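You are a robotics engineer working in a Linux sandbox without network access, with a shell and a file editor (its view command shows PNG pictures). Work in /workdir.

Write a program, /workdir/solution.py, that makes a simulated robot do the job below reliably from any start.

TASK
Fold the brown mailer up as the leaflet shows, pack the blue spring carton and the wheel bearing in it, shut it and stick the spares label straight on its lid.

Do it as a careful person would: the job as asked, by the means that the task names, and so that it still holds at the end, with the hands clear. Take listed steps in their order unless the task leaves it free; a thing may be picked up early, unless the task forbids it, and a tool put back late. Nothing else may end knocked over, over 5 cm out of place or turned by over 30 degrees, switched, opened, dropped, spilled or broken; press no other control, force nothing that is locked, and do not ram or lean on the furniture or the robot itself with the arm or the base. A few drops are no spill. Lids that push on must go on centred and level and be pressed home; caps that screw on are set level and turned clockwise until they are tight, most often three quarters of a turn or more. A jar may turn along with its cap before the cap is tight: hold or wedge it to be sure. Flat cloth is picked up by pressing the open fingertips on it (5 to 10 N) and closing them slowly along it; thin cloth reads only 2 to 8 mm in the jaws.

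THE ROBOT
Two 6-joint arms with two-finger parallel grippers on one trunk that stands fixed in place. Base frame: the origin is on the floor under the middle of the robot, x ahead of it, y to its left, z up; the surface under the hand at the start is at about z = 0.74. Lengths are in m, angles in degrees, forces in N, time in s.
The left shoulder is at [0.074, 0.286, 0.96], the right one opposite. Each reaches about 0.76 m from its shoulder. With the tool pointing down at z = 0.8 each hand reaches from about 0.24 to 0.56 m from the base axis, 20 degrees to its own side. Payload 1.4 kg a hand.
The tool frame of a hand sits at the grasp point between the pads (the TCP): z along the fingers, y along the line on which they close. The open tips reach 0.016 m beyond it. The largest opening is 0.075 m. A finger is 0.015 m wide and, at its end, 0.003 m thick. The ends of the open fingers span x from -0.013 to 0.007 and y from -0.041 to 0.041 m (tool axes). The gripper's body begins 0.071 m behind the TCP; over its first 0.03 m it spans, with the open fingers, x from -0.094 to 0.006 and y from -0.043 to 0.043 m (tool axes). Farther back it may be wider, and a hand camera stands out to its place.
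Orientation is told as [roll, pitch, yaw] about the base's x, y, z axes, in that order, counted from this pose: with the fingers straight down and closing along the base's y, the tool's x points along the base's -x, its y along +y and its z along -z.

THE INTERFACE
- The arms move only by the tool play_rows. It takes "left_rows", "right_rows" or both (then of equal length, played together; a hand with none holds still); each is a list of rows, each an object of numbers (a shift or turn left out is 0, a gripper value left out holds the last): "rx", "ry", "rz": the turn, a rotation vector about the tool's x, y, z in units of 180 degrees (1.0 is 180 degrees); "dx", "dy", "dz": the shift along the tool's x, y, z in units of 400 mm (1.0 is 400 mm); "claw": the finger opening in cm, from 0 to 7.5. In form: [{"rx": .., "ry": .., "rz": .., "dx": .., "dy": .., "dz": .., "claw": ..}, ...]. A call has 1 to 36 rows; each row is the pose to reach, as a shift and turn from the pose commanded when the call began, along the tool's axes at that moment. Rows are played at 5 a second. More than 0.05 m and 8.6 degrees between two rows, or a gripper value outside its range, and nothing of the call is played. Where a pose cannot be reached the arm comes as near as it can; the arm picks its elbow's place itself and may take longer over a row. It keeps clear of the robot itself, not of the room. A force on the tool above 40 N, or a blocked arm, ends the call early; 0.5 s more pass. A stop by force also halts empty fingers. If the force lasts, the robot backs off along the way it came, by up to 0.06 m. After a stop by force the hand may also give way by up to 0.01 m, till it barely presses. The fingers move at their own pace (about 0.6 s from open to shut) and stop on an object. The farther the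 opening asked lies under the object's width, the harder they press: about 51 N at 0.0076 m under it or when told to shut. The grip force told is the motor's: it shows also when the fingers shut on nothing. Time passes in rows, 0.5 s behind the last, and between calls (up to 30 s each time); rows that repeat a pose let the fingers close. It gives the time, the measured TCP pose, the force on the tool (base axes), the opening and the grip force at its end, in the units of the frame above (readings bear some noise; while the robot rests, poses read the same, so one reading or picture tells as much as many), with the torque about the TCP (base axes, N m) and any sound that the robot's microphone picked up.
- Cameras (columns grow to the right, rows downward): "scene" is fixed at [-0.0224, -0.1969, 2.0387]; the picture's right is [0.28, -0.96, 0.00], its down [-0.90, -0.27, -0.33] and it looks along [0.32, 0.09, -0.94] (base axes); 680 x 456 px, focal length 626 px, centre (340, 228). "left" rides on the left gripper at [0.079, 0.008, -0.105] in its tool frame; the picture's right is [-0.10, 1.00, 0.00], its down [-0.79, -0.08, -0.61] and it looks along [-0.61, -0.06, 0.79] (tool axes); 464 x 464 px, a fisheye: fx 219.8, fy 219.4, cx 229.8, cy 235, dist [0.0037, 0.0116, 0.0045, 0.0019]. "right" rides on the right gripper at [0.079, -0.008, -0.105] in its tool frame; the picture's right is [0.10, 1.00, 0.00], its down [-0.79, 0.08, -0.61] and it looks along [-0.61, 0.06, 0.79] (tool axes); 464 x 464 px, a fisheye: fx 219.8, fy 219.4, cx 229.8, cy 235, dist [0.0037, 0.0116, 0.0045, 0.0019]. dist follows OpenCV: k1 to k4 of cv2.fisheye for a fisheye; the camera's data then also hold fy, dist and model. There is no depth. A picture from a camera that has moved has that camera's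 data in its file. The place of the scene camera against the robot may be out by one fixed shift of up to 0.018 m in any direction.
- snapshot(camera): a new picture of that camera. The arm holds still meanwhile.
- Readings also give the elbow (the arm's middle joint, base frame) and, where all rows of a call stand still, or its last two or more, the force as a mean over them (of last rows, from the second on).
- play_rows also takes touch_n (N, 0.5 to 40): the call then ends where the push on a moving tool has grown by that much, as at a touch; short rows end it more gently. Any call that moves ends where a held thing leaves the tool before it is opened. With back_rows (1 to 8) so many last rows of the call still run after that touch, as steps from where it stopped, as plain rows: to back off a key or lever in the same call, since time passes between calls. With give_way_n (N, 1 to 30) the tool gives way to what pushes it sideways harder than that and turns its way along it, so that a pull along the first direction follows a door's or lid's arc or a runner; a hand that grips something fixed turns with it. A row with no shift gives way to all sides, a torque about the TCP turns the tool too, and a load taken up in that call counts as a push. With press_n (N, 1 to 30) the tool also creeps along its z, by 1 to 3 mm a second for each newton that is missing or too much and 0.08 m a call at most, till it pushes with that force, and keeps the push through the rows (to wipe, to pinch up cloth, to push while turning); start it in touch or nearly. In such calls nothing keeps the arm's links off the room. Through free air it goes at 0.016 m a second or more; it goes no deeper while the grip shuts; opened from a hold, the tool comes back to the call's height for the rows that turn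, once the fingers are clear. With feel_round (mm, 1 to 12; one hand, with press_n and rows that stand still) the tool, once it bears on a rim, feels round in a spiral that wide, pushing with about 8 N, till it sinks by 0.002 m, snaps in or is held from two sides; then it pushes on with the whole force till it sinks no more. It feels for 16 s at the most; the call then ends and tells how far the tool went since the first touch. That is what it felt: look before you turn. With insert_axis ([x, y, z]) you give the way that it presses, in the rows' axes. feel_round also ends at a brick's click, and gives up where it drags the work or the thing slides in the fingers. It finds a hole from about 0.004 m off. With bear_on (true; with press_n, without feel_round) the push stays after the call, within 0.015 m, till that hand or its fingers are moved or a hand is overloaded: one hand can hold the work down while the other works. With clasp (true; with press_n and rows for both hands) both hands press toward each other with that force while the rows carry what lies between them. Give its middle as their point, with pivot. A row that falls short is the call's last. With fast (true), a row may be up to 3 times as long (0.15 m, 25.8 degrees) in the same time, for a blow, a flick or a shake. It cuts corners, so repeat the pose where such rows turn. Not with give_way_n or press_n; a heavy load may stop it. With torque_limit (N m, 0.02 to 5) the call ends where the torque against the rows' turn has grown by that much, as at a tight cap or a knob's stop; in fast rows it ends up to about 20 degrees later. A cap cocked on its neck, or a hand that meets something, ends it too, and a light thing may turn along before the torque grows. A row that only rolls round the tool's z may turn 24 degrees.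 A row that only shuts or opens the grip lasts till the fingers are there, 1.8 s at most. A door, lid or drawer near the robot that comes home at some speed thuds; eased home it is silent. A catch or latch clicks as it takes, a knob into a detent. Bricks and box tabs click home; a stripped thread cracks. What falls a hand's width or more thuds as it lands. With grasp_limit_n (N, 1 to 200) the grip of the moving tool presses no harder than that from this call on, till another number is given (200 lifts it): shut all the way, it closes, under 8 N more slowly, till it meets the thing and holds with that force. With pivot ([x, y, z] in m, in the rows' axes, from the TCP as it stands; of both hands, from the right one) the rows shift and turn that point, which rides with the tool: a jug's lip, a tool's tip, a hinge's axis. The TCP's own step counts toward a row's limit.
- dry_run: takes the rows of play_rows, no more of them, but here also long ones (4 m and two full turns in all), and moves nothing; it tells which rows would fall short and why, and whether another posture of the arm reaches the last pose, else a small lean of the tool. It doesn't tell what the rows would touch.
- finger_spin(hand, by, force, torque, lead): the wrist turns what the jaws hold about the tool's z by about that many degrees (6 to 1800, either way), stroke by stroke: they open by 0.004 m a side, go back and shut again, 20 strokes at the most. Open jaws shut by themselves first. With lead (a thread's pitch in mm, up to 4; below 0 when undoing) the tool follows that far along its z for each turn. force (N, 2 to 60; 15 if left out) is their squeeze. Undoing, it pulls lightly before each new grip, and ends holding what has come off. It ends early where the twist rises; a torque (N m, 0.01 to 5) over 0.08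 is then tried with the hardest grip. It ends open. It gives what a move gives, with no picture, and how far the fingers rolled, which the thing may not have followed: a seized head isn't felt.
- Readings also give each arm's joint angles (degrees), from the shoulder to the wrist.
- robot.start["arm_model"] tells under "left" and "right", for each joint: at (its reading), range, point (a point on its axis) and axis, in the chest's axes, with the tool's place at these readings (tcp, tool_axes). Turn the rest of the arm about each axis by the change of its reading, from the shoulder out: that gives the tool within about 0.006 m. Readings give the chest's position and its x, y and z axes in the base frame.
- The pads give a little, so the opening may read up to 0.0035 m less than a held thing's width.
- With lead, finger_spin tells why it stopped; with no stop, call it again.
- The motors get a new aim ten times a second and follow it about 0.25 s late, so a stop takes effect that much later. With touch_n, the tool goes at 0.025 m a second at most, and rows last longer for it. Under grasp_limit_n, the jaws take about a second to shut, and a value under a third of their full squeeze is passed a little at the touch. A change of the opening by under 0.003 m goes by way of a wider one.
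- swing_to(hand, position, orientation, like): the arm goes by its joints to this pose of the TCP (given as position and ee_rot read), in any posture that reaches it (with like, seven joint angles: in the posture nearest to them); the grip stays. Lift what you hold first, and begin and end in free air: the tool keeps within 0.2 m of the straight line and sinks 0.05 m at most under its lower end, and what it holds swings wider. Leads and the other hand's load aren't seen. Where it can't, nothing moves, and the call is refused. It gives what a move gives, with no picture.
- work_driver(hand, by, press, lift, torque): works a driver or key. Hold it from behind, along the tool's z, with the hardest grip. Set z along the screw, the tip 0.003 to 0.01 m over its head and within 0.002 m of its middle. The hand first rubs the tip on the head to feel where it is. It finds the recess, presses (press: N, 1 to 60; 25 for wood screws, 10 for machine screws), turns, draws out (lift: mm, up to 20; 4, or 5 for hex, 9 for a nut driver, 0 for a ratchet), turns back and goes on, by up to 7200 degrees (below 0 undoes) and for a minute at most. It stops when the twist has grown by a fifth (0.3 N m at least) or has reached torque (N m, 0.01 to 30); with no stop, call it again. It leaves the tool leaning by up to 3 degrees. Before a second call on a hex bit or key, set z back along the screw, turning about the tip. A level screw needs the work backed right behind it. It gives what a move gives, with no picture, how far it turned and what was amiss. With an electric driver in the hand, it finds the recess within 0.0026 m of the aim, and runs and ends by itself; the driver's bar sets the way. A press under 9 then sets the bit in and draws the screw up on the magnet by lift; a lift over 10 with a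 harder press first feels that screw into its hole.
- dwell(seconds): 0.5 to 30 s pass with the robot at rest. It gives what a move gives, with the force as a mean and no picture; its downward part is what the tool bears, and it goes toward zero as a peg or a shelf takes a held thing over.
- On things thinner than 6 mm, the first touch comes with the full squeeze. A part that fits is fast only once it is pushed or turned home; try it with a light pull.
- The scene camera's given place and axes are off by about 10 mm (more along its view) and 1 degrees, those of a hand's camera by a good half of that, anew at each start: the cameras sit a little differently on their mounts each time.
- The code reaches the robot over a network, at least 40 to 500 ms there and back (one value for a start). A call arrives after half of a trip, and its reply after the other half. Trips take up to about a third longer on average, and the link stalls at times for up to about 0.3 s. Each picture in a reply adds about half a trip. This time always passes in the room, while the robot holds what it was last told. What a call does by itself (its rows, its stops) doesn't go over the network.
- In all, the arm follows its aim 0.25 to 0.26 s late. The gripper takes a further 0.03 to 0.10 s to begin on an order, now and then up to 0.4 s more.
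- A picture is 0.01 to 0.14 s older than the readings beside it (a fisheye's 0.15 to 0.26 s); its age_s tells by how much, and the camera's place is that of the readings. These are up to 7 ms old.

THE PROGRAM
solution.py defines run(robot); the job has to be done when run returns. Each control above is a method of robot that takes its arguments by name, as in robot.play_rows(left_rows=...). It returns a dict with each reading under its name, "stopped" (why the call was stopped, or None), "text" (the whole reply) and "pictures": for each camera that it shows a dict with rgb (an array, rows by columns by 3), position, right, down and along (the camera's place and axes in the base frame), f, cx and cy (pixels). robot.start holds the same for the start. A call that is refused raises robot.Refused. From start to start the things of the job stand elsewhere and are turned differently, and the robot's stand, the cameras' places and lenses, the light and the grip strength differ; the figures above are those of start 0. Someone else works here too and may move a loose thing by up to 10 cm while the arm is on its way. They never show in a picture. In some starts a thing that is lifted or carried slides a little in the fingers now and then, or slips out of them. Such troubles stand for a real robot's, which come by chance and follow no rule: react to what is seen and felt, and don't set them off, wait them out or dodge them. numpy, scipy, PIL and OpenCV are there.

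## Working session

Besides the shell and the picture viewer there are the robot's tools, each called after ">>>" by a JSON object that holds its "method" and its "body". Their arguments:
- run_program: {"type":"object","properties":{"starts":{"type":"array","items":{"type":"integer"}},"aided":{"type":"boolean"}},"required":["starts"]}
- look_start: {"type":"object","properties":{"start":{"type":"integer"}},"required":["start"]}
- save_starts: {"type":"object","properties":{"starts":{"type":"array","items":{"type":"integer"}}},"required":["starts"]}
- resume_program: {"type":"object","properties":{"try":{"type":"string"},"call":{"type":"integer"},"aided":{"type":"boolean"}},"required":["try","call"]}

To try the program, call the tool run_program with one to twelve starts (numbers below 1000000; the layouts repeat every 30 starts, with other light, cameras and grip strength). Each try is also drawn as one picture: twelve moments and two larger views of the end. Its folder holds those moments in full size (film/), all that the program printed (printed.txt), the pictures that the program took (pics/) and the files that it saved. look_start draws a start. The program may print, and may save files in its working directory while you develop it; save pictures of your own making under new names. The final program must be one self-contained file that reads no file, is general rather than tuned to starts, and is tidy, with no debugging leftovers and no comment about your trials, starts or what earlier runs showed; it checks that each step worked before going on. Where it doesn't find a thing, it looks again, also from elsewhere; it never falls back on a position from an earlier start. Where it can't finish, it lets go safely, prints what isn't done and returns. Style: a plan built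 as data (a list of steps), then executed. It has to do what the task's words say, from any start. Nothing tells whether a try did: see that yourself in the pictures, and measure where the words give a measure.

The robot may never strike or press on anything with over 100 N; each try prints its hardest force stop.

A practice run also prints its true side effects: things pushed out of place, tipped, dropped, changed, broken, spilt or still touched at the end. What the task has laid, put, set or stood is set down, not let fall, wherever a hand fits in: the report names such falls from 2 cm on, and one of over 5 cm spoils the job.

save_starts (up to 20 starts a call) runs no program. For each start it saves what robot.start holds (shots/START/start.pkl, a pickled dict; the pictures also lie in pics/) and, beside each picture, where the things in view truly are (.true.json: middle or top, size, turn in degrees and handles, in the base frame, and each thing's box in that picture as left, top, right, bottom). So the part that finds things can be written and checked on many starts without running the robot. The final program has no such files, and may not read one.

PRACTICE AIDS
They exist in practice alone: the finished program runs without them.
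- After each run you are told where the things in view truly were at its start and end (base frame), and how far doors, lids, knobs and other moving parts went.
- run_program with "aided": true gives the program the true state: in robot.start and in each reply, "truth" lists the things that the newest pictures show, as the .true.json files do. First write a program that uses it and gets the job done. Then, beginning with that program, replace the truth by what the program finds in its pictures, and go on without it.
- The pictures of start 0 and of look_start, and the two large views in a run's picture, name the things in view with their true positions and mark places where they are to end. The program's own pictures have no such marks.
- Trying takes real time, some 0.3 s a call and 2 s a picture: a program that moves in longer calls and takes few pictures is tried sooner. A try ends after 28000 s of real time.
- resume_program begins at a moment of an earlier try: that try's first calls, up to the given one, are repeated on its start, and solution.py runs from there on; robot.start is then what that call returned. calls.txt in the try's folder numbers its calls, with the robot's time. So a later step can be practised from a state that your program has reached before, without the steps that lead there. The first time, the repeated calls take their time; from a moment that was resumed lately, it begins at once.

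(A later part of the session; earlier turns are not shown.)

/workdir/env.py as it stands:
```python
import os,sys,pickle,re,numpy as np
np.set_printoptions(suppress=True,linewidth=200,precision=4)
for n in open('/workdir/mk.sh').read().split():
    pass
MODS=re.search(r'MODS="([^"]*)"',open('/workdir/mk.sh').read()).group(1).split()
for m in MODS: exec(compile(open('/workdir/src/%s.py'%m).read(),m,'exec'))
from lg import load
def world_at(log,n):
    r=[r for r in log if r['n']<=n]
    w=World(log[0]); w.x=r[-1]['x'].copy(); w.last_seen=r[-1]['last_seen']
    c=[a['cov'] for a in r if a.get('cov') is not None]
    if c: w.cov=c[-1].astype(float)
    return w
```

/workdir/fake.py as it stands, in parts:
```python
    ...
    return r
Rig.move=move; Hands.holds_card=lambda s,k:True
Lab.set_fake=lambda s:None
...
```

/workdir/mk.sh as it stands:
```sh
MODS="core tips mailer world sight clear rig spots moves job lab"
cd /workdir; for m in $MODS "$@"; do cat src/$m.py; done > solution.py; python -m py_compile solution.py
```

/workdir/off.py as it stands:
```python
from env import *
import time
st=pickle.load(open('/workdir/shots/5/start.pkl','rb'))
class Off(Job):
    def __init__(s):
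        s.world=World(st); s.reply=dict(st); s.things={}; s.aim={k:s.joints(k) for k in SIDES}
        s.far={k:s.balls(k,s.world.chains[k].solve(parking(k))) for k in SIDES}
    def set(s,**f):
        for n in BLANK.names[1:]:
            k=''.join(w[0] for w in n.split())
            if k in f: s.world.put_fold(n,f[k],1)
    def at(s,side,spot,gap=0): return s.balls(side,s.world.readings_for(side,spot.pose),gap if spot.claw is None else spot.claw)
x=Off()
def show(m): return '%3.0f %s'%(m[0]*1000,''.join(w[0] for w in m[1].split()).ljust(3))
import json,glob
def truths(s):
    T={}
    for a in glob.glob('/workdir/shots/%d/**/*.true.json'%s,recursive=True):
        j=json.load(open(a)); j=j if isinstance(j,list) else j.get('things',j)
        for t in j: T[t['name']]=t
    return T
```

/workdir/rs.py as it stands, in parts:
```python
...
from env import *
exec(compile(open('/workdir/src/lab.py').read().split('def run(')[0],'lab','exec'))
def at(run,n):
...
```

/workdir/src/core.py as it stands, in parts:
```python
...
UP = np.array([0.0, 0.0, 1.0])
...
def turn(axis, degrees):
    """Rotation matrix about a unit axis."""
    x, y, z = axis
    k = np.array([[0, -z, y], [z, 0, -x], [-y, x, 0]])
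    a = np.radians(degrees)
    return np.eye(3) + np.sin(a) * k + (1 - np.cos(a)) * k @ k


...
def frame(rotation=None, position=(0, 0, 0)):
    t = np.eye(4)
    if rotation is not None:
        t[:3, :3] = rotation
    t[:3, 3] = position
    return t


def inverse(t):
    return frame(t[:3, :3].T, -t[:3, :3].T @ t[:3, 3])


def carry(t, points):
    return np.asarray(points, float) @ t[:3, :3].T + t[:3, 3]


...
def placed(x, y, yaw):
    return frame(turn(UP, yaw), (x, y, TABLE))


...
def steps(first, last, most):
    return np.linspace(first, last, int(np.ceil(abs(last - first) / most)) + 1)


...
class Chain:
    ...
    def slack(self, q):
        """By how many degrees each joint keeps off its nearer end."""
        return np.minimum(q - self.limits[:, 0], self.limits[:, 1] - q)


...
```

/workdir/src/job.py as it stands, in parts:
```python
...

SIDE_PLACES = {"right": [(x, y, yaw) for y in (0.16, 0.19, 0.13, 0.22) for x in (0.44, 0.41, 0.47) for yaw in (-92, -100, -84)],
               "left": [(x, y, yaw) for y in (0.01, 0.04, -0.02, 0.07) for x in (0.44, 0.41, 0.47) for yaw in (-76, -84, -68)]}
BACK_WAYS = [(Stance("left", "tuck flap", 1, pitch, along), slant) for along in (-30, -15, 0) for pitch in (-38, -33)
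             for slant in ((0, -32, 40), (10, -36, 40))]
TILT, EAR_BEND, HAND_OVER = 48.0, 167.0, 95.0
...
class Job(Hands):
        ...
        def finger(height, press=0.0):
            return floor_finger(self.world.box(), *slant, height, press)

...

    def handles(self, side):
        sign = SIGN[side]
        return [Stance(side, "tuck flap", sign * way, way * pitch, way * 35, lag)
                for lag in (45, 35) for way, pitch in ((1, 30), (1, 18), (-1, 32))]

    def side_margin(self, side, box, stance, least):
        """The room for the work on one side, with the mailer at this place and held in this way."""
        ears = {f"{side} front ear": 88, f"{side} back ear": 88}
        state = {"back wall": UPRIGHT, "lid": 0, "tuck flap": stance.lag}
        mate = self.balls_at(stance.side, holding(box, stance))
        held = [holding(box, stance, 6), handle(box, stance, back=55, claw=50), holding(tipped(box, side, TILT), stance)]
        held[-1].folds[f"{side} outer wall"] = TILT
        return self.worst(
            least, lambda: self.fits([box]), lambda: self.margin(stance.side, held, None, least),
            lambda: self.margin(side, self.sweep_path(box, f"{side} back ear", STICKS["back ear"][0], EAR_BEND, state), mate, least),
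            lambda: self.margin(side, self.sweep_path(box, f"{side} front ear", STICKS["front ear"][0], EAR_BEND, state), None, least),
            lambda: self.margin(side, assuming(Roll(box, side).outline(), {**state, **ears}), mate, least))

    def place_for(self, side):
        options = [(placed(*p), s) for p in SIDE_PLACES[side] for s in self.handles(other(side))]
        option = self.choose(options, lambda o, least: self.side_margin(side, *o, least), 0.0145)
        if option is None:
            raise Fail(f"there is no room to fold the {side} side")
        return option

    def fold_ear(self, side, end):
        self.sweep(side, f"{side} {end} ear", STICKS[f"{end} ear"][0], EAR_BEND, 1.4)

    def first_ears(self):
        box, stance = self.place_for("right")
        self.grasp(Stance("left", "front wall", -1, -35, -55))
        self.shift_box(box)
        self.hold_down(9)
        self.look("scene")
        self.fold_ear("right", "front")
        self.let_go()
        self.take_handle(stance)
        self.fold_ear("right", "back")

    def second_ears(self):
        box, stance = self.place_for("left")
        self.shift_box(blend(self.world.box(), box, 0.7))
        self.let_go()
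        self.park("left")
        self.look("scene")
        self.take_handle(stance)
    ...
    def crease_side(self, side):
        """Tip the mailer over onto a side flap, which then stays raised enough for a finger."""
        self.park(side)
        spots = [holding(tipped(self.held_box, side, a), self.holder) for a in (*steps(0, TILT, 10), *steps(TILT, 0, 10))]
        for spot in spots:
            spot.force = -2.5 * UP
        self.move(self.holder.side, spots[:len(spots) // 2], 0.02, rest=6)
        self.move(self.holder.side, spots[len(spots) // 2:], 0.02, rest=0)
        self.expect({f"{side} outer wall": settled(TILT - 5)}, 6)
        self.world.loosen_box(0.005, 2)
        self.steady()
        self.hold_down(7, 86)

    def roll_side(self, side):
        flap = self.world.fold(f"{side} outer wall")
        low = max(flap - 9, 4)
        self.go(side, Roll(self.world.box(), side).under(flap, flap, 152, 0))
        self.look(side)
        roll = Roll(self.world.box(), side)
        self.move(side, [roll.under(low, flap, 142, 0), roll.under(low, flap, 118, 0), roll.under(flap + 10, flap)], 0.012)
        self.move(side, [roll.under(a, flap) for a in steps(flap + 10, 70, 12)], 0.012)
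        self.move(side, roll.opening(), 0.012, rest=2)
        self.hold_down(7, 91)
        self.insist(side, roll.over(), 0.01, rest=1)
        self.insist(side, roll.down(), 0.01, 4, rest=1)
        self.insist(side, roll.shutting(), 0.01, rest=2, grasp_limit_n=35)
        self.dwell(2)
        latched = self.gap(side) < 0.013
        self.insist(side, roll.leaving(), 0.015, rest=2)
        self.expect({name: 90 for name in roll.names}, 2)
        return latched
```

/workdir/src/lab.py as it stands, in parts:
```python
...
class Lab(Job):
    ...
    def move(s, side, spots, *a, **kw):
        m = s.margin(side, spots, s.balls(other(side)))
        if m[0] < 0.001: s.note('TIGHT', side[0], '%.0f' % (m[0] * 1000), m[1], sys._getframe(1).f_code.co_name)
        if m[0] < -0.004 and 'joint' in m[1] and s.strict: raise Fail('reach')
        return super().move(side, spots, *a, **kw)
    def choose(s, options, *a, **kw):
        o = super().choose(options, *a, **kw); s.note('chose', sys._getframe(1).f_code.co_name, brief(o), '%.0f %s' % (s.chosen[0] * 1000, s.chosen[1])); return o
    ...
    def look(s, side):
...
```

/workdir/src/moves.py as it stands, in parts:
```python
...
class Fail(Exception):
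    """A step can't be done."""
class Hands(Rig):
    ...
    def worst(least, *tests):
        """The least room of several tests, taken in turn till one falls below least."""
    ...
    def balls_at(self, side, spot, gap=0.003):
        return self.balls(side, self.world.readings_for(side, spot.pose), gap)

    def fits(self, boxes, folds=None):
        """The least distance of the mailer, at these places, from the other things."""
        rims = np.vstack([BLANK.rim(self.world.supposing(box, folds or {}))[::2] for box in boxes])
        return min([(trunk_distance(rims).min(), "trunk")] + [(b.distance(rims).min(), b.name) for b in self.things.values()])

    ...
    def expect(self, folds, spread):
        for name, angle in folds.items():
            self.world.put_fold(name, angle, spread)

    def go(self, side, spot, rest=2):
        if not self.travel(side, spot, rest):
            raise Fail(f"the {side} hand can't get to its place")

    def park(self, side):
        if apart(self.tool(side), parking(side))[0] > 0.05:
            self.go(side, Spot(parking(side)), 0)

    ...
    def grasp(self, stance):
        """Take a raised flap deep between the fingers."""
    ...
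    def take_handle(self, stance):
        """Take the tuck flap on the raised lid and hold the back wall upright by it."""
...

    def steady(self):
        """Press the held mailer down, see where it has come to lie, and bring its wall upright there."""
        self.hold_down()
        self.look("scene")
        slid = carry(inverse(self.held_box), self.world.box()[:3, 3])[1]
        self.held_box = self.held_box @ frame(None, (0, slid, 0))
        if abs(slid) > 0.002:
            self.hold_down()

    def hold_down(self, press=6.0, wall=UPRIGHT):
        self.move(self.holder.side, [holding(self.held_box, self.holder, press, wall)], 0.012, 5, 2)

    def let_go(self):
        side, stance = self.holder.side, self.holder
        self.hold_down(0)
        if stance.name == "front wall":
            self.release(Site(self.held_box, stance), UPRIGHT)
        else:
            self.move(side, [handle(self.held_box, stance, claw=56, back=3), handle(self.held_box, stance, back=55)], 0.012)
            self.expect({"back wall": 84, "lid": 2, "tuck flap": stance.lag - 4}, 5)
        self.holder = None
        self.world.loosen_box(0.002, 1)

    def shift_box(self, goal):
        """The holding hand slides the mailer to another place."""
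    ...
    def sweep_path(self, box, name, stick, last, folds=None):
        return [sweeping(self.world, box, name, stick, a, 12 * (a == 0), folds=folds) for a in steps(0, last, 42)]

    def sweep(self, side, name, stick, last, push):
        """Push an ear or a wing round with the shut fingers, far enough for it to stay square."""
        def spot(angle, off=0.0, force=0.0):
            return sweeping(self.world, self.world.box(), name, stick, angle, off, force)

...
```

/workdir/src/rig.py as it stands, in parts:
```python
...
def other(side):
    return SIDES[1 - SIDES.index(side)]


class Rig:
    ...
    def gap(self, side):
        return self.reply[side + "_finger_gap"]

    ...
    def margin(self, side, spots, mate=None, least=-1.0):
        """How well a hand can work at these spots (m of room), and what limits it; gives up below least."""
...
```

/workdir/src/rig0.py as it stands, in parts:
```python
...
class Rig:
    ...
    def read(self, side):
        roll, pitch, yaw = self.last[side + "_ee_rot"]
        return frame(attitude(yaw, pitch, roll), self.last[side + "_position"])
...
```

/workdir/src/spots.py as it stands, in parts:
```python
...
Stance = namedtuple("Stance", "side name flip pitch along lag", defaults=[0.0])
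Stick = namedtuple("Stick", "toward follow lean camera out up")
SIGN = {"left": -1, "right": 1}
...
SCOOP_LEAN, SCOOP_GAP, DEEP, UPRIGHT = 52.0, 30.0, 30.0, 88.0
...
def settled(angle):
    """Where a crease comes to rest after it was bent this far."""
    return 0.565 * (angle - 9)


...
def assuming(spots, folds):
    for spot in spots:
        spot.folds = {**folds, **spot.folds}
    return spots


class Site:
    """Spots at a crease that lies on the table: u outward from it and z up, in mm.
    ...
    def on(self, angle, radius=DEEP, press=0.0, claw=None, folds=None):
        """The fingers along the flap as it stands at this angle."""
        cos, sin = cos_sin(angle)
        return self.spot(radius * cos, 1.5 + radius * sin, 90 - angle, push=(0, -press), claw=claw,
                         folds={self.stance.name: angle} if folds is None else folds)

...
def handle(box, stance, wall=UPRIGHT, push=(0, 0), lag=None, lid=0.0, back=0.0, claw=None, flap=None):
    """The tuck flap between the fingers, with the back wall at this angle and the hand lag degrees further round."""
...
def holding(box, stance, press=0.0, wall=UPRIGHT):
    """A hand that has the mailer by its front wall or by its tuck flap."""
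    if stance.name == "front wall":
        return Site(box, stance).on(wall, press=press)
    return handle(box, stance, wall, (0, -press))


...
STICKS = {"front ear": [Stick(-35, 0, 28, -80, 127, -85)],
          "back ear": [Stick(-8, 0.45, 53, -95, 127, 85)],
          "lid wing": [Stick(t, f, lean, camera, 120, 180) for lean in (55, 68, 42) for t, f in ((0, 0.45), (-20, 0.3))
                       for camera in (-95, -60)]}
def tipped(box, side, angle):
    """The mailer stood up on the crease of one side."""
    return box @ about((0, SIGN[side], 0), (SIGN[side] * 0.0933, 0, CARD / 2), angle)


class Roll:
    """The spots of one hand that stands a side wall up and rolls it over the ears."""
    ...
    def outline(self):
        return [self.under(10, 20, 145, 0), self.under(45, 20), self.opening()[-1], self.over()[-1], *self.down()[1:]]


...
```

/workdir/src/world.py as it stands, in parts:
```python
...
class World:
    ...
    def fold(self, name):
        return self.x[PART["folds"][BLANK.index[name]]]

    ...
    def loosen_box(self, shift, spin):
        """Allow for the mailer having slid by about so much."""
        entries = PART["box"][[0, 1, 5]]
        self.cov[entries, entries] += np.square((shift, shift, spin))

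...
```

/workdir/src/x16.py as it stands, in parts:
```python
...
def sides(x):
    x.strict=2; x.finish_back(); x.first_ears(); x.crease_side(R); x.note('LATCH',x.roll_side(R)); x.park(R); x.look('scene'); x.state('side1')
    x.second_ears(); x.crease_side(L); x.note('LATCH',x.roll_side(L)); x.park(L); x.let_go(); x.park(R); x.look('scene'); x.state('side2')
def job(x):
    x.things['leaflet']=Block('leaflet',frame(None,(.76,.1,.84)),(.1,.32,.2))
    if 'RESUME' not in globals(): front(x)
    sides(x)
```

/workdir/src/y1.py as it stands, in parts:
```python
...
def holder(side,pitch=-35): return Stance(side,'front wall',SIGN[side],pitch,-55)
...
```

View /workdir/v/a.png

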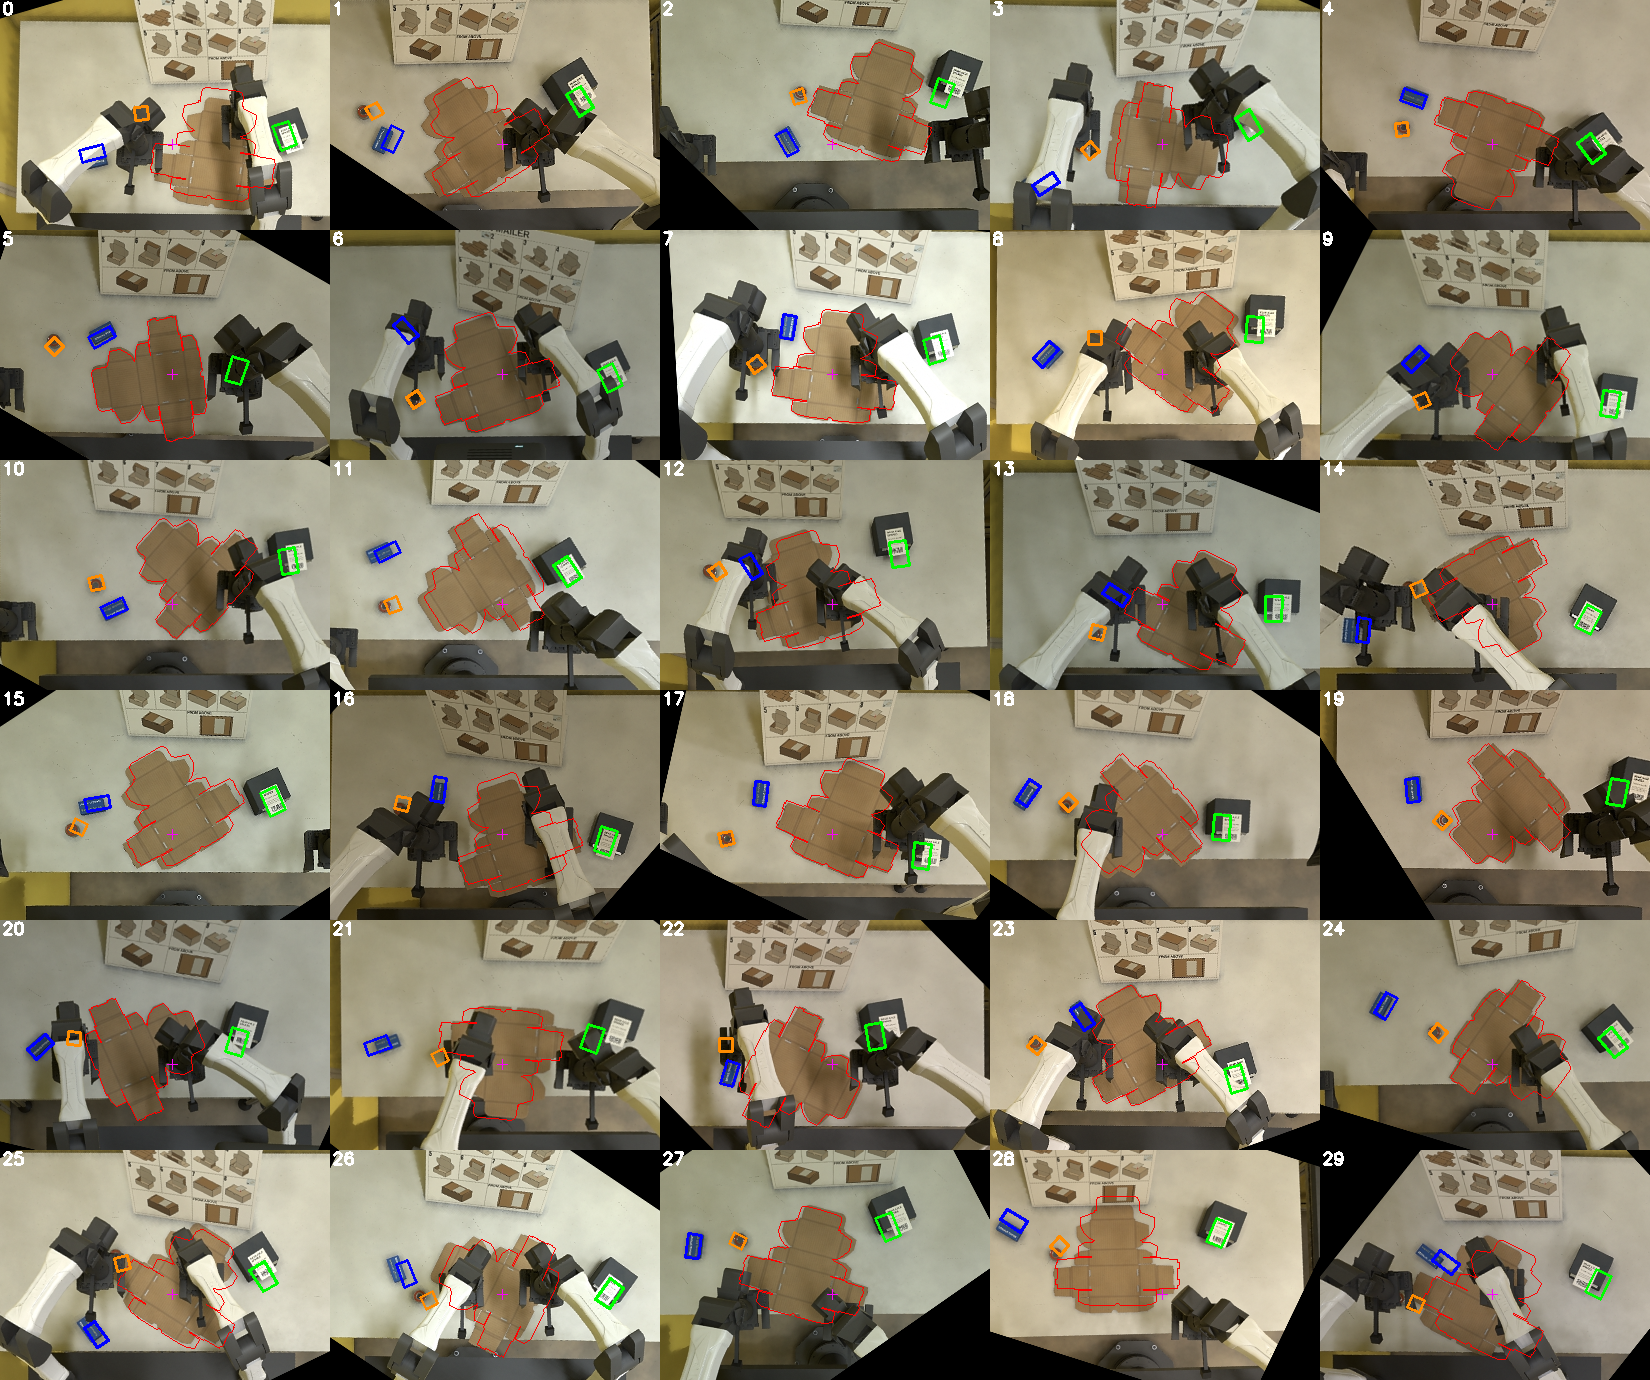

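```bash
cd /workdir && cat > sub.py <<'E'
def sub(f,a,b):
    f='/workdir/src/'+f+'.py'; s=open(f).read(); assert s.count(a)==1,(f,a[:60],s.count(a)); open(f,'w').write(s.replace(a,b))
E
python - <<'E'
from sub import sub
sub('core','''        return np.minimum(q - self.limits[:, 0], self.limits[:, 1] - q)
''','''        return np.minimum(q - self.limits[:, 0], self.limits[:, 1] - q)

    def spare(self, q):
        """How much farther the arm would reach if its elbow were straight (m)."""
        bend = self.zero[2] + self.senses[2] * (q[2] - self.at[2])
        return self.lengths[:2].sum() * (1 - np.cos(np.radians(bend) / 2))
''')
sub('rig','''(0, 0, 12, 0, 10, 0)
        return (slack.min() * 0.002, f"joint {slack.argmin() + 1}"), q, aim''','''(0, 0, 12, 0, 10, 0)
        stretch = min(chain.spare(q), chain.spare(aim)) - 0.007
        return min((slack.min() * 0.002, f"joint {slack.argmin() + 1}"), (stretch, "stretch")), q, aim''')
sub('job','''        self.move("left", [handle(box, stance, a, (0, -np.interp(a, (86, 148), (4, 1.5))), np.interp(a, (86, 148), (66, 0)))
                           for a in steps(148, 86, 6)], 0.02, rest=3)
        self.move("left", [handle(box, stance, 84, (0, -3), 42), handle(box, stance, 84, lag=42)], 0.02)
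''','''        self.move("left", [handle(box, stance, a, (0, -1.5), np.interp(a, (86, 148), (20, 0))) for a in steps(148, 86, 6)], 0.02)
        self.move("left", [handle(box, stance, 86, (0, -7), lag) for lag in (20, 35, 50, 68)], 0.012, rest=4)
        self.move("left", [handle(box, stance, 85, (0, -7), 42), handle(box, stance, 85, lag=42)], 0.015)
''')
sub('moves','spot(self.world.fold(name), 40)','spot(self.world.fold(name), 26)')
sub('moves','''a, 12 * (a == 0), folds=folds)''','''a, 26 * (a == 0), folds=folds)''')
sub('lab',"'joint' in m[1] and s.strict","('joint' in m[1] or 'stretch' in m[1]) and s.strict")
E
cat > t_a.py <<'E'
from off import *
x.set(fw=88,bw=88,tf=45)
state = {"back wall": UPRIGHT, "lid": 0, "tuck flap": 45}
for side,pls in ((R,[(X,Y,a) for X in (.40,.42) for Y in (.16,.12) for a in (-84,-92,-100)]),(L,[(X,Y,a) for X in (.40,.42) for Y in (.01,.05) for a in (-92,-84,-76,-68)])):
  if side==L: x.set(rfe=90,rbe=90,row=90,rwt=90,riw=90)
  for p in pls:
    box=placed(*p); st=x.handles(other(side))[0]; mate=x.balls_at(st.side,holding(box,st))
    held=[holding(box,st,6),handle(box,st,back=55,claw=50),holding(tipped(box,side,TILT),st)]; held[-1].folds[f"{side} outer wall"]=TILT
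    ears = {f"{side} front ear": 88, f"{side} back ear": 88}
    o=[x.margin(st.side,held),x.margin(side,x.sweep_path(box,f"{side} front ear",STICKS['front ear'][0],EAR_BEND,state)),x.margin(side,assuming(Roll(box,side).outline(),{**state,**ears}),mate)]
    o+=[x.margin(side,x.sweep_path(box,f"{side} back ear",Stick(t,(t+83)/167,53,-95,127,85),EAR_BEND,state),mate) for t in (-8,-20,-32)]
    print(side[0],p,*map(show,o))
E
python t_a.py
```

```text
r (0.4, 0.16, -84)  27 j6   11 rlw  20 tf   21 bw   21 bw   19 rlw
r (0.4, 0.16, -92)  39 s     3 t    19 oa   21 bw   21 bw   19 rlw
r (0.4, 0.16, -100)  41 s   -19 t    15 oa   21 bw   21 bw   19 rlw
r (0.4, 0.12, -84)  19 j6   11 rlw  20 tf   21 bw   21 bw   19 rlw
r (0.4, 0.12, -92)  34 j6    3 t    20 tf   21 bw   21 bw   19 rlw
r (0.4, 0.12, -100)  39 s   -19 t    11 j3   21 bw   21 bw   19 rlw
r (0.42, 0.16, -84)  31 j6   11 rlw  20 tf   21 bw   21 bw   19 rlw
r (0.42, 0.16, -92)  39 s    11 rlw  20 tf   21 bw   21 bw   19 rlw
r (0.42, 0.16, -100)  40 s     1 t    16 oa   21 bw   21 bw   19 rlw
r (0.42, 0.12, -84)  23 j6   11 rlw  20 tf   21 bw   21 bw   19 rlw
r (0.42, 0.12, -92)  37 s    11 rlw  20 tf   21 bw   21 bw   19 rlw
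r (0.42, 0.12, -100)  39 s     1 t    17 oa   21 bw   21 bw   19 rlw
l (0.4, 0.01, -92)  -7 s    11 llw  18 tf   21 bw   21 bw   19 llw
l (0.4, 0.01, -84)  -7 s    -8 t    20 tf   21 bw   21 bw   19 llw
l (0.4, 0.01, -76)  -1 s   -29 t    -4 j3   21 bw   20 j3   19 llw
l (0.4, 0.01, -68)  20 s   -33 t   -27 j3   13 j3   14 j3   11 j3 
l (0.4, 0.05, -92)  -7 s    11 llw  17 tf   21 bw   21 bw   19 llw
l (0.4, 0.05, -84)  -7 s    -8 t    19 tf   21 bw   21 bw   19 llw
l (0.4, 0.05, -76)  -7 s   -29 t     3 j3   16 j3   14 j3   12 j3 
l (0.4, 0.05, -68)  -7 s   -33 t   -22 j3    6 j3    5 j3    6 j3 
l (0.42, 0.01, -92)  -7 s    11 llw  17 tf   21 bw   21 bw   19 llw
l (0.42, 0.01, -84)  -7 s    11 llw  20 tf   21 bw   21 bw   19 llw
l (0.42, 0.01, -76)  -7 s    -9 t     5 j3   21 bw   21 bw   19 llw
l (0.42, 0.01, -68)  12 s   -24 t   -17 j3   21 bw   21 bw   19 llw
l (0.42, 0.05, -92)  -7 s    11 llw  16 tf   21 bw   21 bw   19 llw
l (0.42, 0.05, -84)  -7 s    11 llw  19 tf   21 bw   21 bw   19 llw
l (0.42, 0.05, -76)  -7 s    -9 t    11 j3   21 bw   21 bw   19 llw
l (0.42, 0.05, -68)  -7 s   -24 t   -13 j3   15 j3   14 j3   15 j3 
```

```bash
cd /workdir && sed -i 's/(stretch, "stretch")/(stretch, "full stretch")/' src/rig.py && cat > t_a.py <<'E'
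from off import *
x.set(fw=88,bw=88,tf=45)
state = {"back wall": UPRIGHT, "lid": 0, "tuck flap": 45}
for side,pls in ((L,[(X,Y,a) for X in (.40,.42,.44) for Y in (.01,-.02,-.05) for a in (-92,-84,-78)]),):
  if side==L: x.set(rfe=90,rbe=90,row=90,rwt=90,riw=90)
  for p in pls:
    box=placed(*p); o=[]
    for st in [Stance(R,'tuck flap',1,pt,al,lag) for pt,al,lag in ((30,35,45),(30,55,45),(20,55,45),(30,55,38))]:
        held=[holding(box,st,6),handle(box,st,back=55,claw=50),holding(tipped(box,side,TILT),st)]; held[-1].folds[f"{side} outer wall"]=TILT
        o.append(x.margin(R,held))
    st=Stance(R,'tuck flap',1,30,55,45); mate=x.balls_at(st.side,holding(box,st))
    ears = {f"{side} front ear": 88, f"{side} back ear": 88}
    o+=[x.margin(side,x.sweep_path(box,f"{side} front ear",STICKS['front ear'][0],EAR_BEND,state),mate),x.margin(side,assuming(Roll(box,side).outline(),{**state,**ears}),mate)]
    o+=[x.margin(side,x.sweep_path(box,f"{side} back ear",STICKS['back ear'][0],EAR_BEND,state),mate)]
    print(side[0],p,*map(show,o))
print(x.handles(R)[0], carry(inverse(box),handle(box,x.handles(R)[0]).pose[:3,3]),carry(inverse(box),handle(box,x.handles(L)[0]).pose[:3,3]))
E
python t_a.py
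```

```text
l (0.4, 0.01, -92)  -7 fs   -7 fs  -17 j4  -15 j4   11 llw  18 tf   21 bw 
l (0.4, 0.01, -84)  -7 fs   -7 fs   -7 fs   -8 j4   -8 t    20 tf   21 bw 
l (0.4, 0.01, -78)  -6 fs   -4 fs   -7 fs   -7 fs  -24 t     2 j3   21 bw 
l (0.4, -0.02, -92)  -7 fs   -7 fs  -16 j4  -15 j4   11 llw  19 tf   21 bw 
l (0.4, -0.02, -84)   2 fs    4 fs   -7 fs   -9 j4   -8 t    17 j3   21 bw 
l (0.4, -0.02, -78)  17 fs   19 fs    8 fs   -7 fs  -24 t    -1 j3   21 bw 
l (0.4, -0.05, -92)   5 fs    8 fs  -15 j4  -15 j4   11 llw  20 tf   21 bw 
l (0.4, -0.05, -84)  25 fs   27 fs   13 fs   -1 fs   -8 t    16 j3   21 bw 
l (0.4, -0.05, -78)  36 s    37 s    32 j6   13 fs  -24 t    -1 j3   21 bw 
l (0.42, 0.01, -92)  -7 fs   -7 fs  -13 j4  -12 j4   11 llw  17 tf   21 bw 
l (0.42, 0.01, -84)  -7 fs   -7 fs   -7 fs   -7 fs   11 llw  20 tf   21 bw 
l (0.42, 0.01, -78)  -7 fs   -7 fs   -7 fs   -7 fs   -4 t    11 j3   21 bw 
l (0.42, -0.02, -92)  -7 fs   -7 fs  -11 j4  -11 j4   11 llw  18 tf   21 bw 
l (0.42, -0.02, -84)  -7 fs   -5 fs   -7 fs   -7 fs   11 llw  20 tf   21 bw 
l (0.42, -0.02, -78)   9 fs   10 fs    1 fs   -7 fs   -4 t     8 j3   21 bw 
l (0.42, -0.05, -92)  -5 fs   -2 fs  -10 j4  -11 j4   11 llw  19 tf   21 bw 
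l (0.42, -0.05, -84)  16 fs   17 fs    6 fs   -7 fs   11 llw  20 tf   21 bw 
l (0.42, -0.05, -78)  31 fs   32 fs   25 fs    4 fs   -4 t     8 j3   21 bw 
l (0.44, 0.01, -92)  -7 fs   -7 fs   -8 j4   -9 j4   11 llw  17 tf   21 bw 
l (0.44, 0.01, -84)  -7 fs   -7 fs   -7 fs   -7 fs   11 llw  20 tf   21 bw 
l (0.44, 0.01, -78)  -7 fs   -7 fs   -7 fs   -7 fs   11 llw  20 tf   21 bw 
l (0.44, -0.02, -92)  -7 fs   -7 fs   -7 j4   -8 j4   11 llw  18 tf   21 bw 
l (0.44, -0.02, -84)  -7 fs   -7 fs   -7 fs   -7 fs   11 llw  20 tf   21 bw 
l (0.44, -0.02, -78)  -0 fs    1 fs   -7 fs   -7 fs   11 llw  18 j3   21 bw 
l (0.44, -0.05, -92)  -7 fs   -7 fs   -7 fs   -8 j4   11 llw  19 tf   21 bw 
l (0.44, -0.05, -84)   6 fs    8 fs   -3 fs   -7 fs   11 llw  20 tf   21 bw 
l (0.44, -0.05, -78)  22 fs   22 fs   16 fs   -6 fs   11 llw  18 j3   21 bw 
Stance(side='right', name='tuck flap', flip=1, pitch=30, along=35, lag=45) [0.0465 0.0338 0.2005] [-0.0465  0.0338  0.2005]
```

```bash
cd /workdir && python - <<'E'
from sub import sub
sub('spots','''    """A hand that has the mailer by its front wall or by its tuck flap."""
    if stance.name == "front wall":
        return Site(box, stance).on(wall, press=press)
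    return handle(box, stance, wall, (0, -press))
''','''    """A hand that has the mailer by its front wall, by its tuck flap or by a finished side wall."""
    if stance.name == "front wall":
        return Site(box, stance).on(wall, press=press)
    if stance.name == "tuck flap":
        return handle(box, stance, wall, (0, -press))
    return astride(box, stance, DEEP, press)


def side_panels(side):
    return [f"{side} {n}" for n in ("outer wall", "wall top", "inner wall", "front ear", "back ear")]


def astride(box, stance, height, press=0.0, claw=None):
    """The fingers on both sides of a finished side wall."""
    return Site(box, stance).spot(-3.4, height, push=(0, -press), claw=claw, touch=side_panels(stance.name.split()[0]))
''')
sub('spots','''[f"{side} {n}" for n in ("outer wall", "wall top", "inner wall", "front ear", "back ear")]

    def spot''','''side_panels(side)

    def spot''')
E
cat > t_a.py <<'E'
from off import *
x.set(fw=88,bw=88,tf=42,l=2)
state = {}
side=L; x.set(rfe=90,rbe=90,row=90,rwt=90,riw=90)
sts=[Stance(R,'right outer wall',f,pt,al) for f,pt,al in ((-1,-34,0),(-1,-22,0),(-1,-45,0),(1,34,0))]
for p in [(.42,.16,-88)]+[(X,Y,a) for X in (.41,.44) for Y in (.10,.06,.02) for a in (-92,-84)]:
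    box=placed(*p); o=[]
    for st in sts:
        held=[holding(box,st,6),astride(box,st,75,claw=40),holding(tipped(box,side,TILT),st)]; held[-1].folds[f"{side} outer wall"]=TILT
        o.append(x.margin(R,held))
    st=sts[0]; mate=x.balls_at(st.side,holding(box,st))
    ears = {f"{side} front ear": 88, f"{side} back ear": 88}
    o+=[x.margin(side,x.sweep_path(box,f"{side} front ear",STICKS['front ear'][0],EAR_BEND,state),mate),x.margin(side,assuming(Roll(box,side).outline(),{**state,**ears}),mate)]
    o+=[x.margin(side,x.sweep_path(box,f"{side} back ear",STICKS['back ear'][0],EAR_BEND,state),mate)]
    print(side[0],p,*map(show,o))
E
python t_a.py
```

```text
l (0.42, 0.16, -88) -50 j4  -62 j4  -33 j4  -55 j4    9 llw  11 tf   19 llw
l (0.41, 0.1, -92) -55 j4  -66 j4  -41 j4  -61 j4    9 llw  12 tf   19 llw
l (0.41, 0.1, -84) -40 j4  -56 j4  -18 j4  -208 j6    2 t    14 tf   19 llw
l (0.41, 0.06, -92) -52 j4  -64 j4  -37 j4  -59 j4    9 llw  13 tf   19 llw
l (0.41, 0.06, -84) -37 j4  -53 j4  -13 j4  -200 j6    2 t    15 tf   19 llw
l (0.41, 0.02, -92) -49 j4  -62 j4  -31 j4  -33 j6    9 llw  14 tf   19 llw
l (0.41, 0.02, -84) -32 j4  -51 j4   17 tf  -191 j6    2 t    17 tf   19 llw
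l (0.44, 0.1, -92) -49 j4  -62 j4  -33 j4  -55 j4    9 llw  12 tf   14 fs 
l (0.44, 0.1, -84) -33 j4  -51 j4   -8 j4  -201 j6    9 llw  13 tf   19 llw
l (0.44, 0.06, -92) -46 j4  -60 j4  -27 j4  -53 j4    9 llw  13 tf   19 llw
l (0.44, 0.06, -84) -29 j4  -48 j4   -7 fs  -193 j6    9 llw  15 tf   19 llw
l (0.44, 0.02, -92) -42 j4  -57 j4  -21 j4  -207 j6    9 llw  14 tf   19 llw
l (0.44, 0.02, -84) -24 j4  -45 j4   17 fs  -184 j6    9 llw  16 tf   19 llw
```

```bash
cd /workdir && cat > t_a.py <<'E'
from off import *
x.set(fw=88,bw=88,tf=42,l=2)
state = {}
side=L; x.set(rfe=90,rbe=90,row=90,rwt=90,riw=90,lfe=88,lbe=88)
sts=[Stance(R,'right outer wall',f,pt,al) for f,pt,al in ((-1,-34,0),(-1,-40,0),(-1,-34,15),(-1,-34,-15))]
for p in [(X,Y,a) for X in (.42,) for Y in (.14,.08,.02) for a in (-90,-74,-64,-54,-44)]:
    box=placed(*p); o=[]
    for st in sts:
        held=[holding(box,st,6),astride(box,st,75,claw=40),holding(tipped(box,side,TILT),st)]; held[-1].folds[f"{side} outer wall"]=TILT
        o.append(x.margin(R,held if p[2]>-90 else held[:2]))
    print(side[0],p,*map(show,o),show(x.fits([box])),(carry(inverse(box),held[0].pose[:3,3])*1000).round())
E
python t_a.py
```

```text
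l (0.42, 0.14, -90)  -5 tf    6 tf  -11 tf    8 tf  202 t   [ 90. -21.  46.]
l (0.42, 0.14, -74) -18 j4   -7 fs  -14 j4  -21 j4  153 t   [ 90. -21.  46.]
l (0.42, 0.14, -64)  -7 fs   -7 fs  -11 tf   -7 fs  121 t   [ 90. -21.  46.]
l (0.42, 0.14, -54)  -7 fs    6 tf  -11 tf   -7 fs   94 t   [ 90. -21.  46.]
l (0.42, 0.14, -44)  -5 tf    6 tf  -11 tf    8 tf   72 t   [ 90. -21.  46.]
l (0.42, 0.08, -90)  -5 tf    6 tf  -11 tf    8 tf  202 t   [ 90. -21.  46.]
l (0.42, 0.08, -74) -12 j4   -7 fs  -11 tf  -16 j4  153 t   [ 90. -21.  46.]
l (0.42, 0.08, -64)  -5 tf    6 tf  -11 tf    8 fs  121 t   [ 90. -21.  46.]
l (0.42, 0.08, -54)  -5 tf    6 tf  -11 tf    8 tf   94 t   [ 90. -21.  46.]
l (0.42, 0.08, -44)  -5 tf    6 tf  -11 tf    8 tf   72 t   [ 90. -21.  46.]
l (0.42, 0.02, -90)  -5 tf    6 tf  -11 tf    8 tf  202 t   [ 90. -21.  46.]
l (0.42, 0.02, -74)  -5 tf    6 tf  -11 tf    8 tf  153 t   [ 90. -21.  46.]
l (0.42, 0.02, -64)  -5 tf    6 tf  -11 tf    8 tf  121 t   [ 90. -21.  46.]
l (0.42, 0.02, -54)  -5 tf    6 tf  -11 tf    8 tf   94 t   [ 90. -21.  46.]
l (0.42, 0.02, -44)  -5 tf    6 tf  -11 tf    8 tf   72 t   [ 90. -21.  46.]
```

```bash
cd /workdir && python - <<'E'
from sub import sub
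sub('spots','''def astride(box, stance, height, press=0.0, claw=None):
    """The fingers on both sides of a finished side wall."""
    return Site(box, stance).spot(-3.4, height, push=(0, -press), claw=claw, touch=side_panels(stance.name.split()[0]))
''','''def astride(box, stance, back=0.0, press=0.0, claw=None):
    """The fingers on both sides of a finished side wall, or drawn back from there."""
    spot = Site(box, stance).spot(-3.4, DEEP, push=(0, -press), claw=claw, touch=side_panels(stance.name.split()[0]))
    spot.pose = spot.pose @ frame(None, (0, 0, -back / 1000))
    return spot
''')
sub('spots','astride(box, stance, DEEP, press)','astride(box, stance, 0, press)')
sub('moves','''    def steady(self):''','''    def take_wall(self, stance):
        """Take the mailer by a finished side wall."""
        side = stance.side
        self.go(side, astride(self.world.box(), stance, 58, claw=40))
        self.look(side)
        box = self.world.box()
        self.move(side, [astride(box, stance, 50), astride(box, stance)], 0.012)
        self.move(side, [astride(box, stance, claw=0)], rest=4, grasp_limit_n=30)
        if not 0.005 < self.gap(side) < 0.014:
            raise Fail(f"the {side} hand missed the side wall")
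        self.holder, self.held_box = stance, box
        self.world.loosen_box(0.002, 1)

    def steady(self):''')
sub('moves','''        if abs(slid) > 0.002:
''','''        if abs(slid) > 0.002 and self.holder.name == "tuck flap":
''')
sub('moves','''        self.held_box = self.held_box @ frame(None, (0, slid, 0))
        if abs(slid) > 0.002 and self.holder.name == "tuck flap":
''','''        if abs(slid) > 0.002 and self.holder.name == "tuck flap":
            self.held_box = self.held_box @ frame(None, (0, slid, 0))
''')
sub('moves','''        else:
            self.move(side, [handle(self.held_box, stance, claw=56''','''        elif stance.name != "tuck flap":
            self.move(side, [astride(self.held_box, stance, 2, claw=36), astride(self.held_box, stance, 58)], 0.012)
        else:
            self.move(side, [handle(self.held_box, stance, claw=56''')
s=open('src/job.py').read()
a=s.index('    def handles(self'); b=s.index('    def roll_side')
s=s[:a]+'''    def side_margin(self, side, box, stance, least):
        """The room for the work on one side, with the mailer at this place and held in this way."""
        ears = {f"{side} front ear": 88, f"{side} back ear": 88}
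        state = {"back wall": UPRIGHT, "lid": 0, "tuck flap": 45}
        mate = self.balls_at(stance.side, holding(box, stance))
        return self.worst(
            least, lambda: self.fits([box]), lambda: self.margin(stance.side, [holding(box, stance, 6)], None, least),
            lambda: max(self.tilt_margin(side, box, stance, spin, least) for spin in TILT_SPINS),
            lambda: self.margin(side, self.sweep_path(box, f"{side} back ear", STICKS["back ear"][0], EAR_BEND, state), mate, least),
            lambda: self.margin(side, self.sweep_path(box, f"{side} front ear", STICKS["front ear"][0], EAR_BEND, state), None, least),
            lambda: self.margin(side, assuming(Roll(box, side).outline(), {**state, **ears}), mate, least))

    def tilt_margin(self, side, box, stance, spin, least):
        box = box @ frame(turn(UP, -SIGN[side] * spin))
        spots = assuming([holding(tipped(box, side, TILT), stance)], {f"{side} outer wall": TILT})
        return min(self.fits([box]), self.margin(stance.side, spots, None, least))

    def place_for(self, side):
        box = self.choose([placed(*p) for p in SIDE_PLACES[side]],
                          lambda b, least: self.side_margin(side, b, HOLDS[side], least), 0.0105)
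        if box is None:
            raise Fail(f"there is no room to fold the {side} side")
        return box

    def fold_ear(self, side, end):
        self.sweep(side, f"{side} {end} ear", STICKS[f"{end} ear"][0], EAR_BEND, 1.4)

    def first_ears(self):
        box = self.place_for("right")
        self.grasp(Stance("left", "front wall", -1, -35, -55))
        self.shift_box(box)
        self.hold_down(9)
        self.look("scene")
        self.fold_ear("right", "front")
        self.let_go()
        self.take_handle(HOLDS["right"])
        self.fold_ear("right", "back")

    def second_ears(self):
        box = self.place_for("left")
        self.let_go()
        self.park("left")
        self.take_wall(HOLDS["left"])
        self.shift_box(box)
        self.steady()
        self.fold_ear("left", "front")
        self.fold_ear("left", "back")

    def crease_side(self, side):
        """Tip the mailer over onto a side flap, which then stays raised enough for a finger."""
        self.park(side)
        stance, box = self.holder, self.held_box
        spin = self.choose(TILT_SPINS, lambda s, least: self.tilt_margin(side, box, stance, s, least), 0.012, -1)
        turned = box @ frame(turn(UP, -SIGN[side] * spin))
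        spots = [holding(box, stance), holding(turned, stance)] + [holding(tipped(turned, side, a), stance) for a in steps(0, TILT, 10)]
        for spot in spots[2:]:
            spot.force = -2.5 * UP
        self.move(stance.side, spots, 0.02, rest=6)
        self.move(stance.side, spots[::-1], 0.02, rest=0)
        self.expect({f"{side} outer wall": settled(TILT - 5)}, 6)
        self.world.loosen_box(0.005, 2)
        self.steady()

'''+s[b:]
a=s.index('SIDE_PLACES ='); b=s.index('BACK_WAYS =')
s=s[:a]+'''SIDE_PLACES = {"right": [(x, y, yaw) for y in (0.16, 0.18, 0.13, 0.2) for x in (0.42, 0.4, 0.44) for yaw in (-90, -84, -97)],
               "left": [(x, y, yaw) for y in (0.04, 0.07, 0.01, 0.1) for x in (0.42, 0.44, 0.4) for yaw in (-88, -82, -95)]}
HOLDS = {"right": Stance("left", "tuck flap", -1, 30, 35, 45), "left": Stance("right", "right outer wall", -1, -38, -20)}
TILT_SPINS = (0, 14, 26)
'''+s[b:]
open('src/job.py','w').write(s)
sub('job','''        flap = self.world.fold(f"{side} outer wall")
''','''        self.hold_down(7, 86)
        flap = self.world.fold(f"{side} outer wall")
''')
E
sed -i "s/x.strict=2; x.finish_back(); x.first_ears()/x.strict=2; (x.finish_back if 'RESUME' in globals() else x.raise_back)(); x.first_ears()/" src/x16.py; sed -i "s/Hands.holds_card=lambda s,k:True/Hands.holds_card=lambda s,k:True; Hands.holds_wall=lambda s,k:True/" fake.py
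python - <<'E'
from sub import sub
sub('moves','if not 0.005 < self.gap(side) < 0.014:','if not self.holds_wall(side):')
sub('moves','''    def prise(self''','''    def holds_wall(self, side):
        return 0.005 < self.gap(side) < 0.014

    def prise(self''')
sub('job','latched = self.gap(side) < 0.013','latched = self.holds_wall(side)')
E
sh mk.sh x16 && time python fake.py 5
```

```text
1 chose away (0 -15 60) 62 trunk
5 False
9 chose away (180 -15 60) 46 bearing
13 False
17 chose pick_up (left tuck flap 1 -5 0 0.0) 36 softness
29 chose front (left tuck flap 1 -35 0 0.0) 10 full stretch
34 chose pick_up (left front wall -1 -15 -35 0.0) 13 trunk
46 chose raise_front (left front wall -1 -25 0 0.0) 25 back wall
53 chose raise_back ((left tuck flap 1 -38 -15 0.0) (10 -36 40)) 14 front wall
70 chose place_for (0.42 0.20 -90) 11 right lid wing
95 chose crease_side 0 42 lid
118 LATCH True
119 chose place_for (0.42 0.04 -88) 11 left lid wing
140 chose crease_side 14 20 front wall
163 LATCH True
 sim s ~ 422 calls 167
real	0m7.904s
user	0m8.038s
sys	0m0.052s
```

```bash
cd /workdir && echo "RESUME=lambda s:('025_start5',97)" > src/res.py; sh mk.sh x16 res
```

```text
(no output)
```

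>>> {"method": "resume_program", "body": {"try": "025_start5", "call": 97, "aided": true}}

```text
start 5: the program ran to its end; ended at 468 s after 70 calls; force stops 0; side effects: sp box right inner is still touched; picture: runs/028_start5/film.png
truly, at the start (base frame, m): brown mailer middle [0.385, 0.005, 0.741], turned 9.0 degrees; blue spring carton middle [0.534, 0.252, 0.749], turned 119.0 degrees; brown mailer inside top [0.384, 0.008, 0.743], turned 9.0 degrees; wheel bearing middle [0.501, 0.423, 0.748], turned -44.0 degrees; spares label middle [0.414, -0.232, 0.815], turned -107.0 degrees; brown mailer left front ear middle [0.285, -0.097, 0.741], turned to -0.0 degrees (shut 90.0, open 0.0); brown mailer left outer wall middle [0.263, -0.015, 0.741], turned to -0.0 degrees (shut 90.0, open 0.0); brown mailer left wall top middle [0.231, -0.02, 0.741], turned to -0.0 degrees (shut 90.0, open 0.0); brown mailer left inner wall middle [0.199, -0.025, 0.741], turned to -0.0 degrees (shut 90.0, open 0.0); brown mailer front wall middle [0.398, -0.08, 0.741], turned to 0.0 degrees (shut 90.0, open 0.0); brown mailer left back ear middle [0.258, 0.07, 0.741], turned to 0.0 degrees (shut 90.0, open 0.0); label feeder middle [0.45, -0.243, 0.777], turned -107.0 degrees; brown mailer back wall middle [0.371, 0.09, 0.741], turned to -0.0 degrees (shut 90.0, open 0.0); brown mailer tuck flap middle [0.345, 0.253, 0.741], turned to -0.0 degrees (shut 90.0, open 0.0); brown mailer right front ear middle [0.511, -0.061, 0.741], turned to -0.0 degrees (shut 90.0, open 0.0); brown mailer left lid wing middle [0.255, 0.157, 0.741], turned to 0.0 degrees (shut 90.0, open 0.0)
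truly, at the end (base frame, m): brown mailer middle [0.439, 0.274, 0.742], turned -84.0 degrees; blue spring carton middle [0.313, 0.497, 0.749], turned -120.0 degrees; brown mailer inside top [0.443, 0.275, 0.743], turned -84.0 degrees; wheel bearing middle [0.303, 0.593, 0.748], turned 60.0 degrees; spares label middle [0.414, -0.232, 0.815], turned -107.0 degrees; brown mailer right inner wall middle [0.456, 0.118, 0.775], turned to 49.0 degrees (shut 90.0, open 0.0); brown mailer right front ear middle [0.412, 0.177, 0.774], turned to 79.5 degrees (shut 90.0, open 0.0); brown mailer right wall top middle [0.456, 0.12, 0.744], turned to 40.6 degrees (shut 90.0, open 0.0); brown mailer right outer wall middle [0.453, 0.152, 0.742], turned to -0.1 degrees (shut 90.0, open 0.0); brown mailer right back ear middle [0.487, 0.185, 0.774], turned to 80.0 degrees (shut 90.0, open 0.0); brown mailer right lid wing middle [0.526, 0.179, 0.855], turned to 0.2 degrees (shut 90.0, open 0.0); brown mailer front wall middle [0.378, 0.268, 0.77], turned to 79.7 degrees (shut 90.0, open 0.0); brown mailer back wall middle [0.501, 0.281, 0.771], turned to 79.6 degrees (shut 90.0, open 0.0); brown mailer lid middle [0.515, 0.283, 0.854], turned to 0.7 degrees (shut 90.0, open 0.0); brown mailer left front ear middle [0.363, 0.382, 0.769], turned to -7.1 degrees (shut 90.0, open 0.0); brown mailer left lid wing middle [0.504, 0.386, 0.855], turned to 0.3 degrees (shut 90.0, open 0.0)
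truly, parts that move: brown mailer left front ear turns from 90 (shut) to 0 (open) degrees: -0 at the start, -7.3 to -0 on the way, -7.1 at the end; brown mailer left outer wall turns from 90 (shut) to 0 (open) degrees: -0 at the start, -0 to 0.4 on the way, 0.3 at the end; brown mailer left wall top turns from 90 (shut) to 0 (open) degrees: -0 at the start, -0 to -0 on the way, -0 at the end; brown mailer left inner wall turns from 90 (shut) to 0 (open) degrees: -0 at the start, -0 to -0 on the way, -0 at the end; brown mailer front wall turns from 90 (shut) to 0 (open) degrees: 0 at the start, 0 to 88.1 on the way, 79.7 at the end; brown mailer left back ear turns from 90 (shut) to 0 (open) degrees: 0 at the start, -5.1 to 0 on the way, -1.1 at the end; brown mailer back wall turns from 90 (shut) to 0 (open) degrees: -0 at the start, -0 to 138.1 on the way, 79.6 at the end; brown mailer tuck flap turns from 90 (shut) to 0 (open) degrees: -0 at the start, -0 to 68.2 on the way, 30.7 at the end
```

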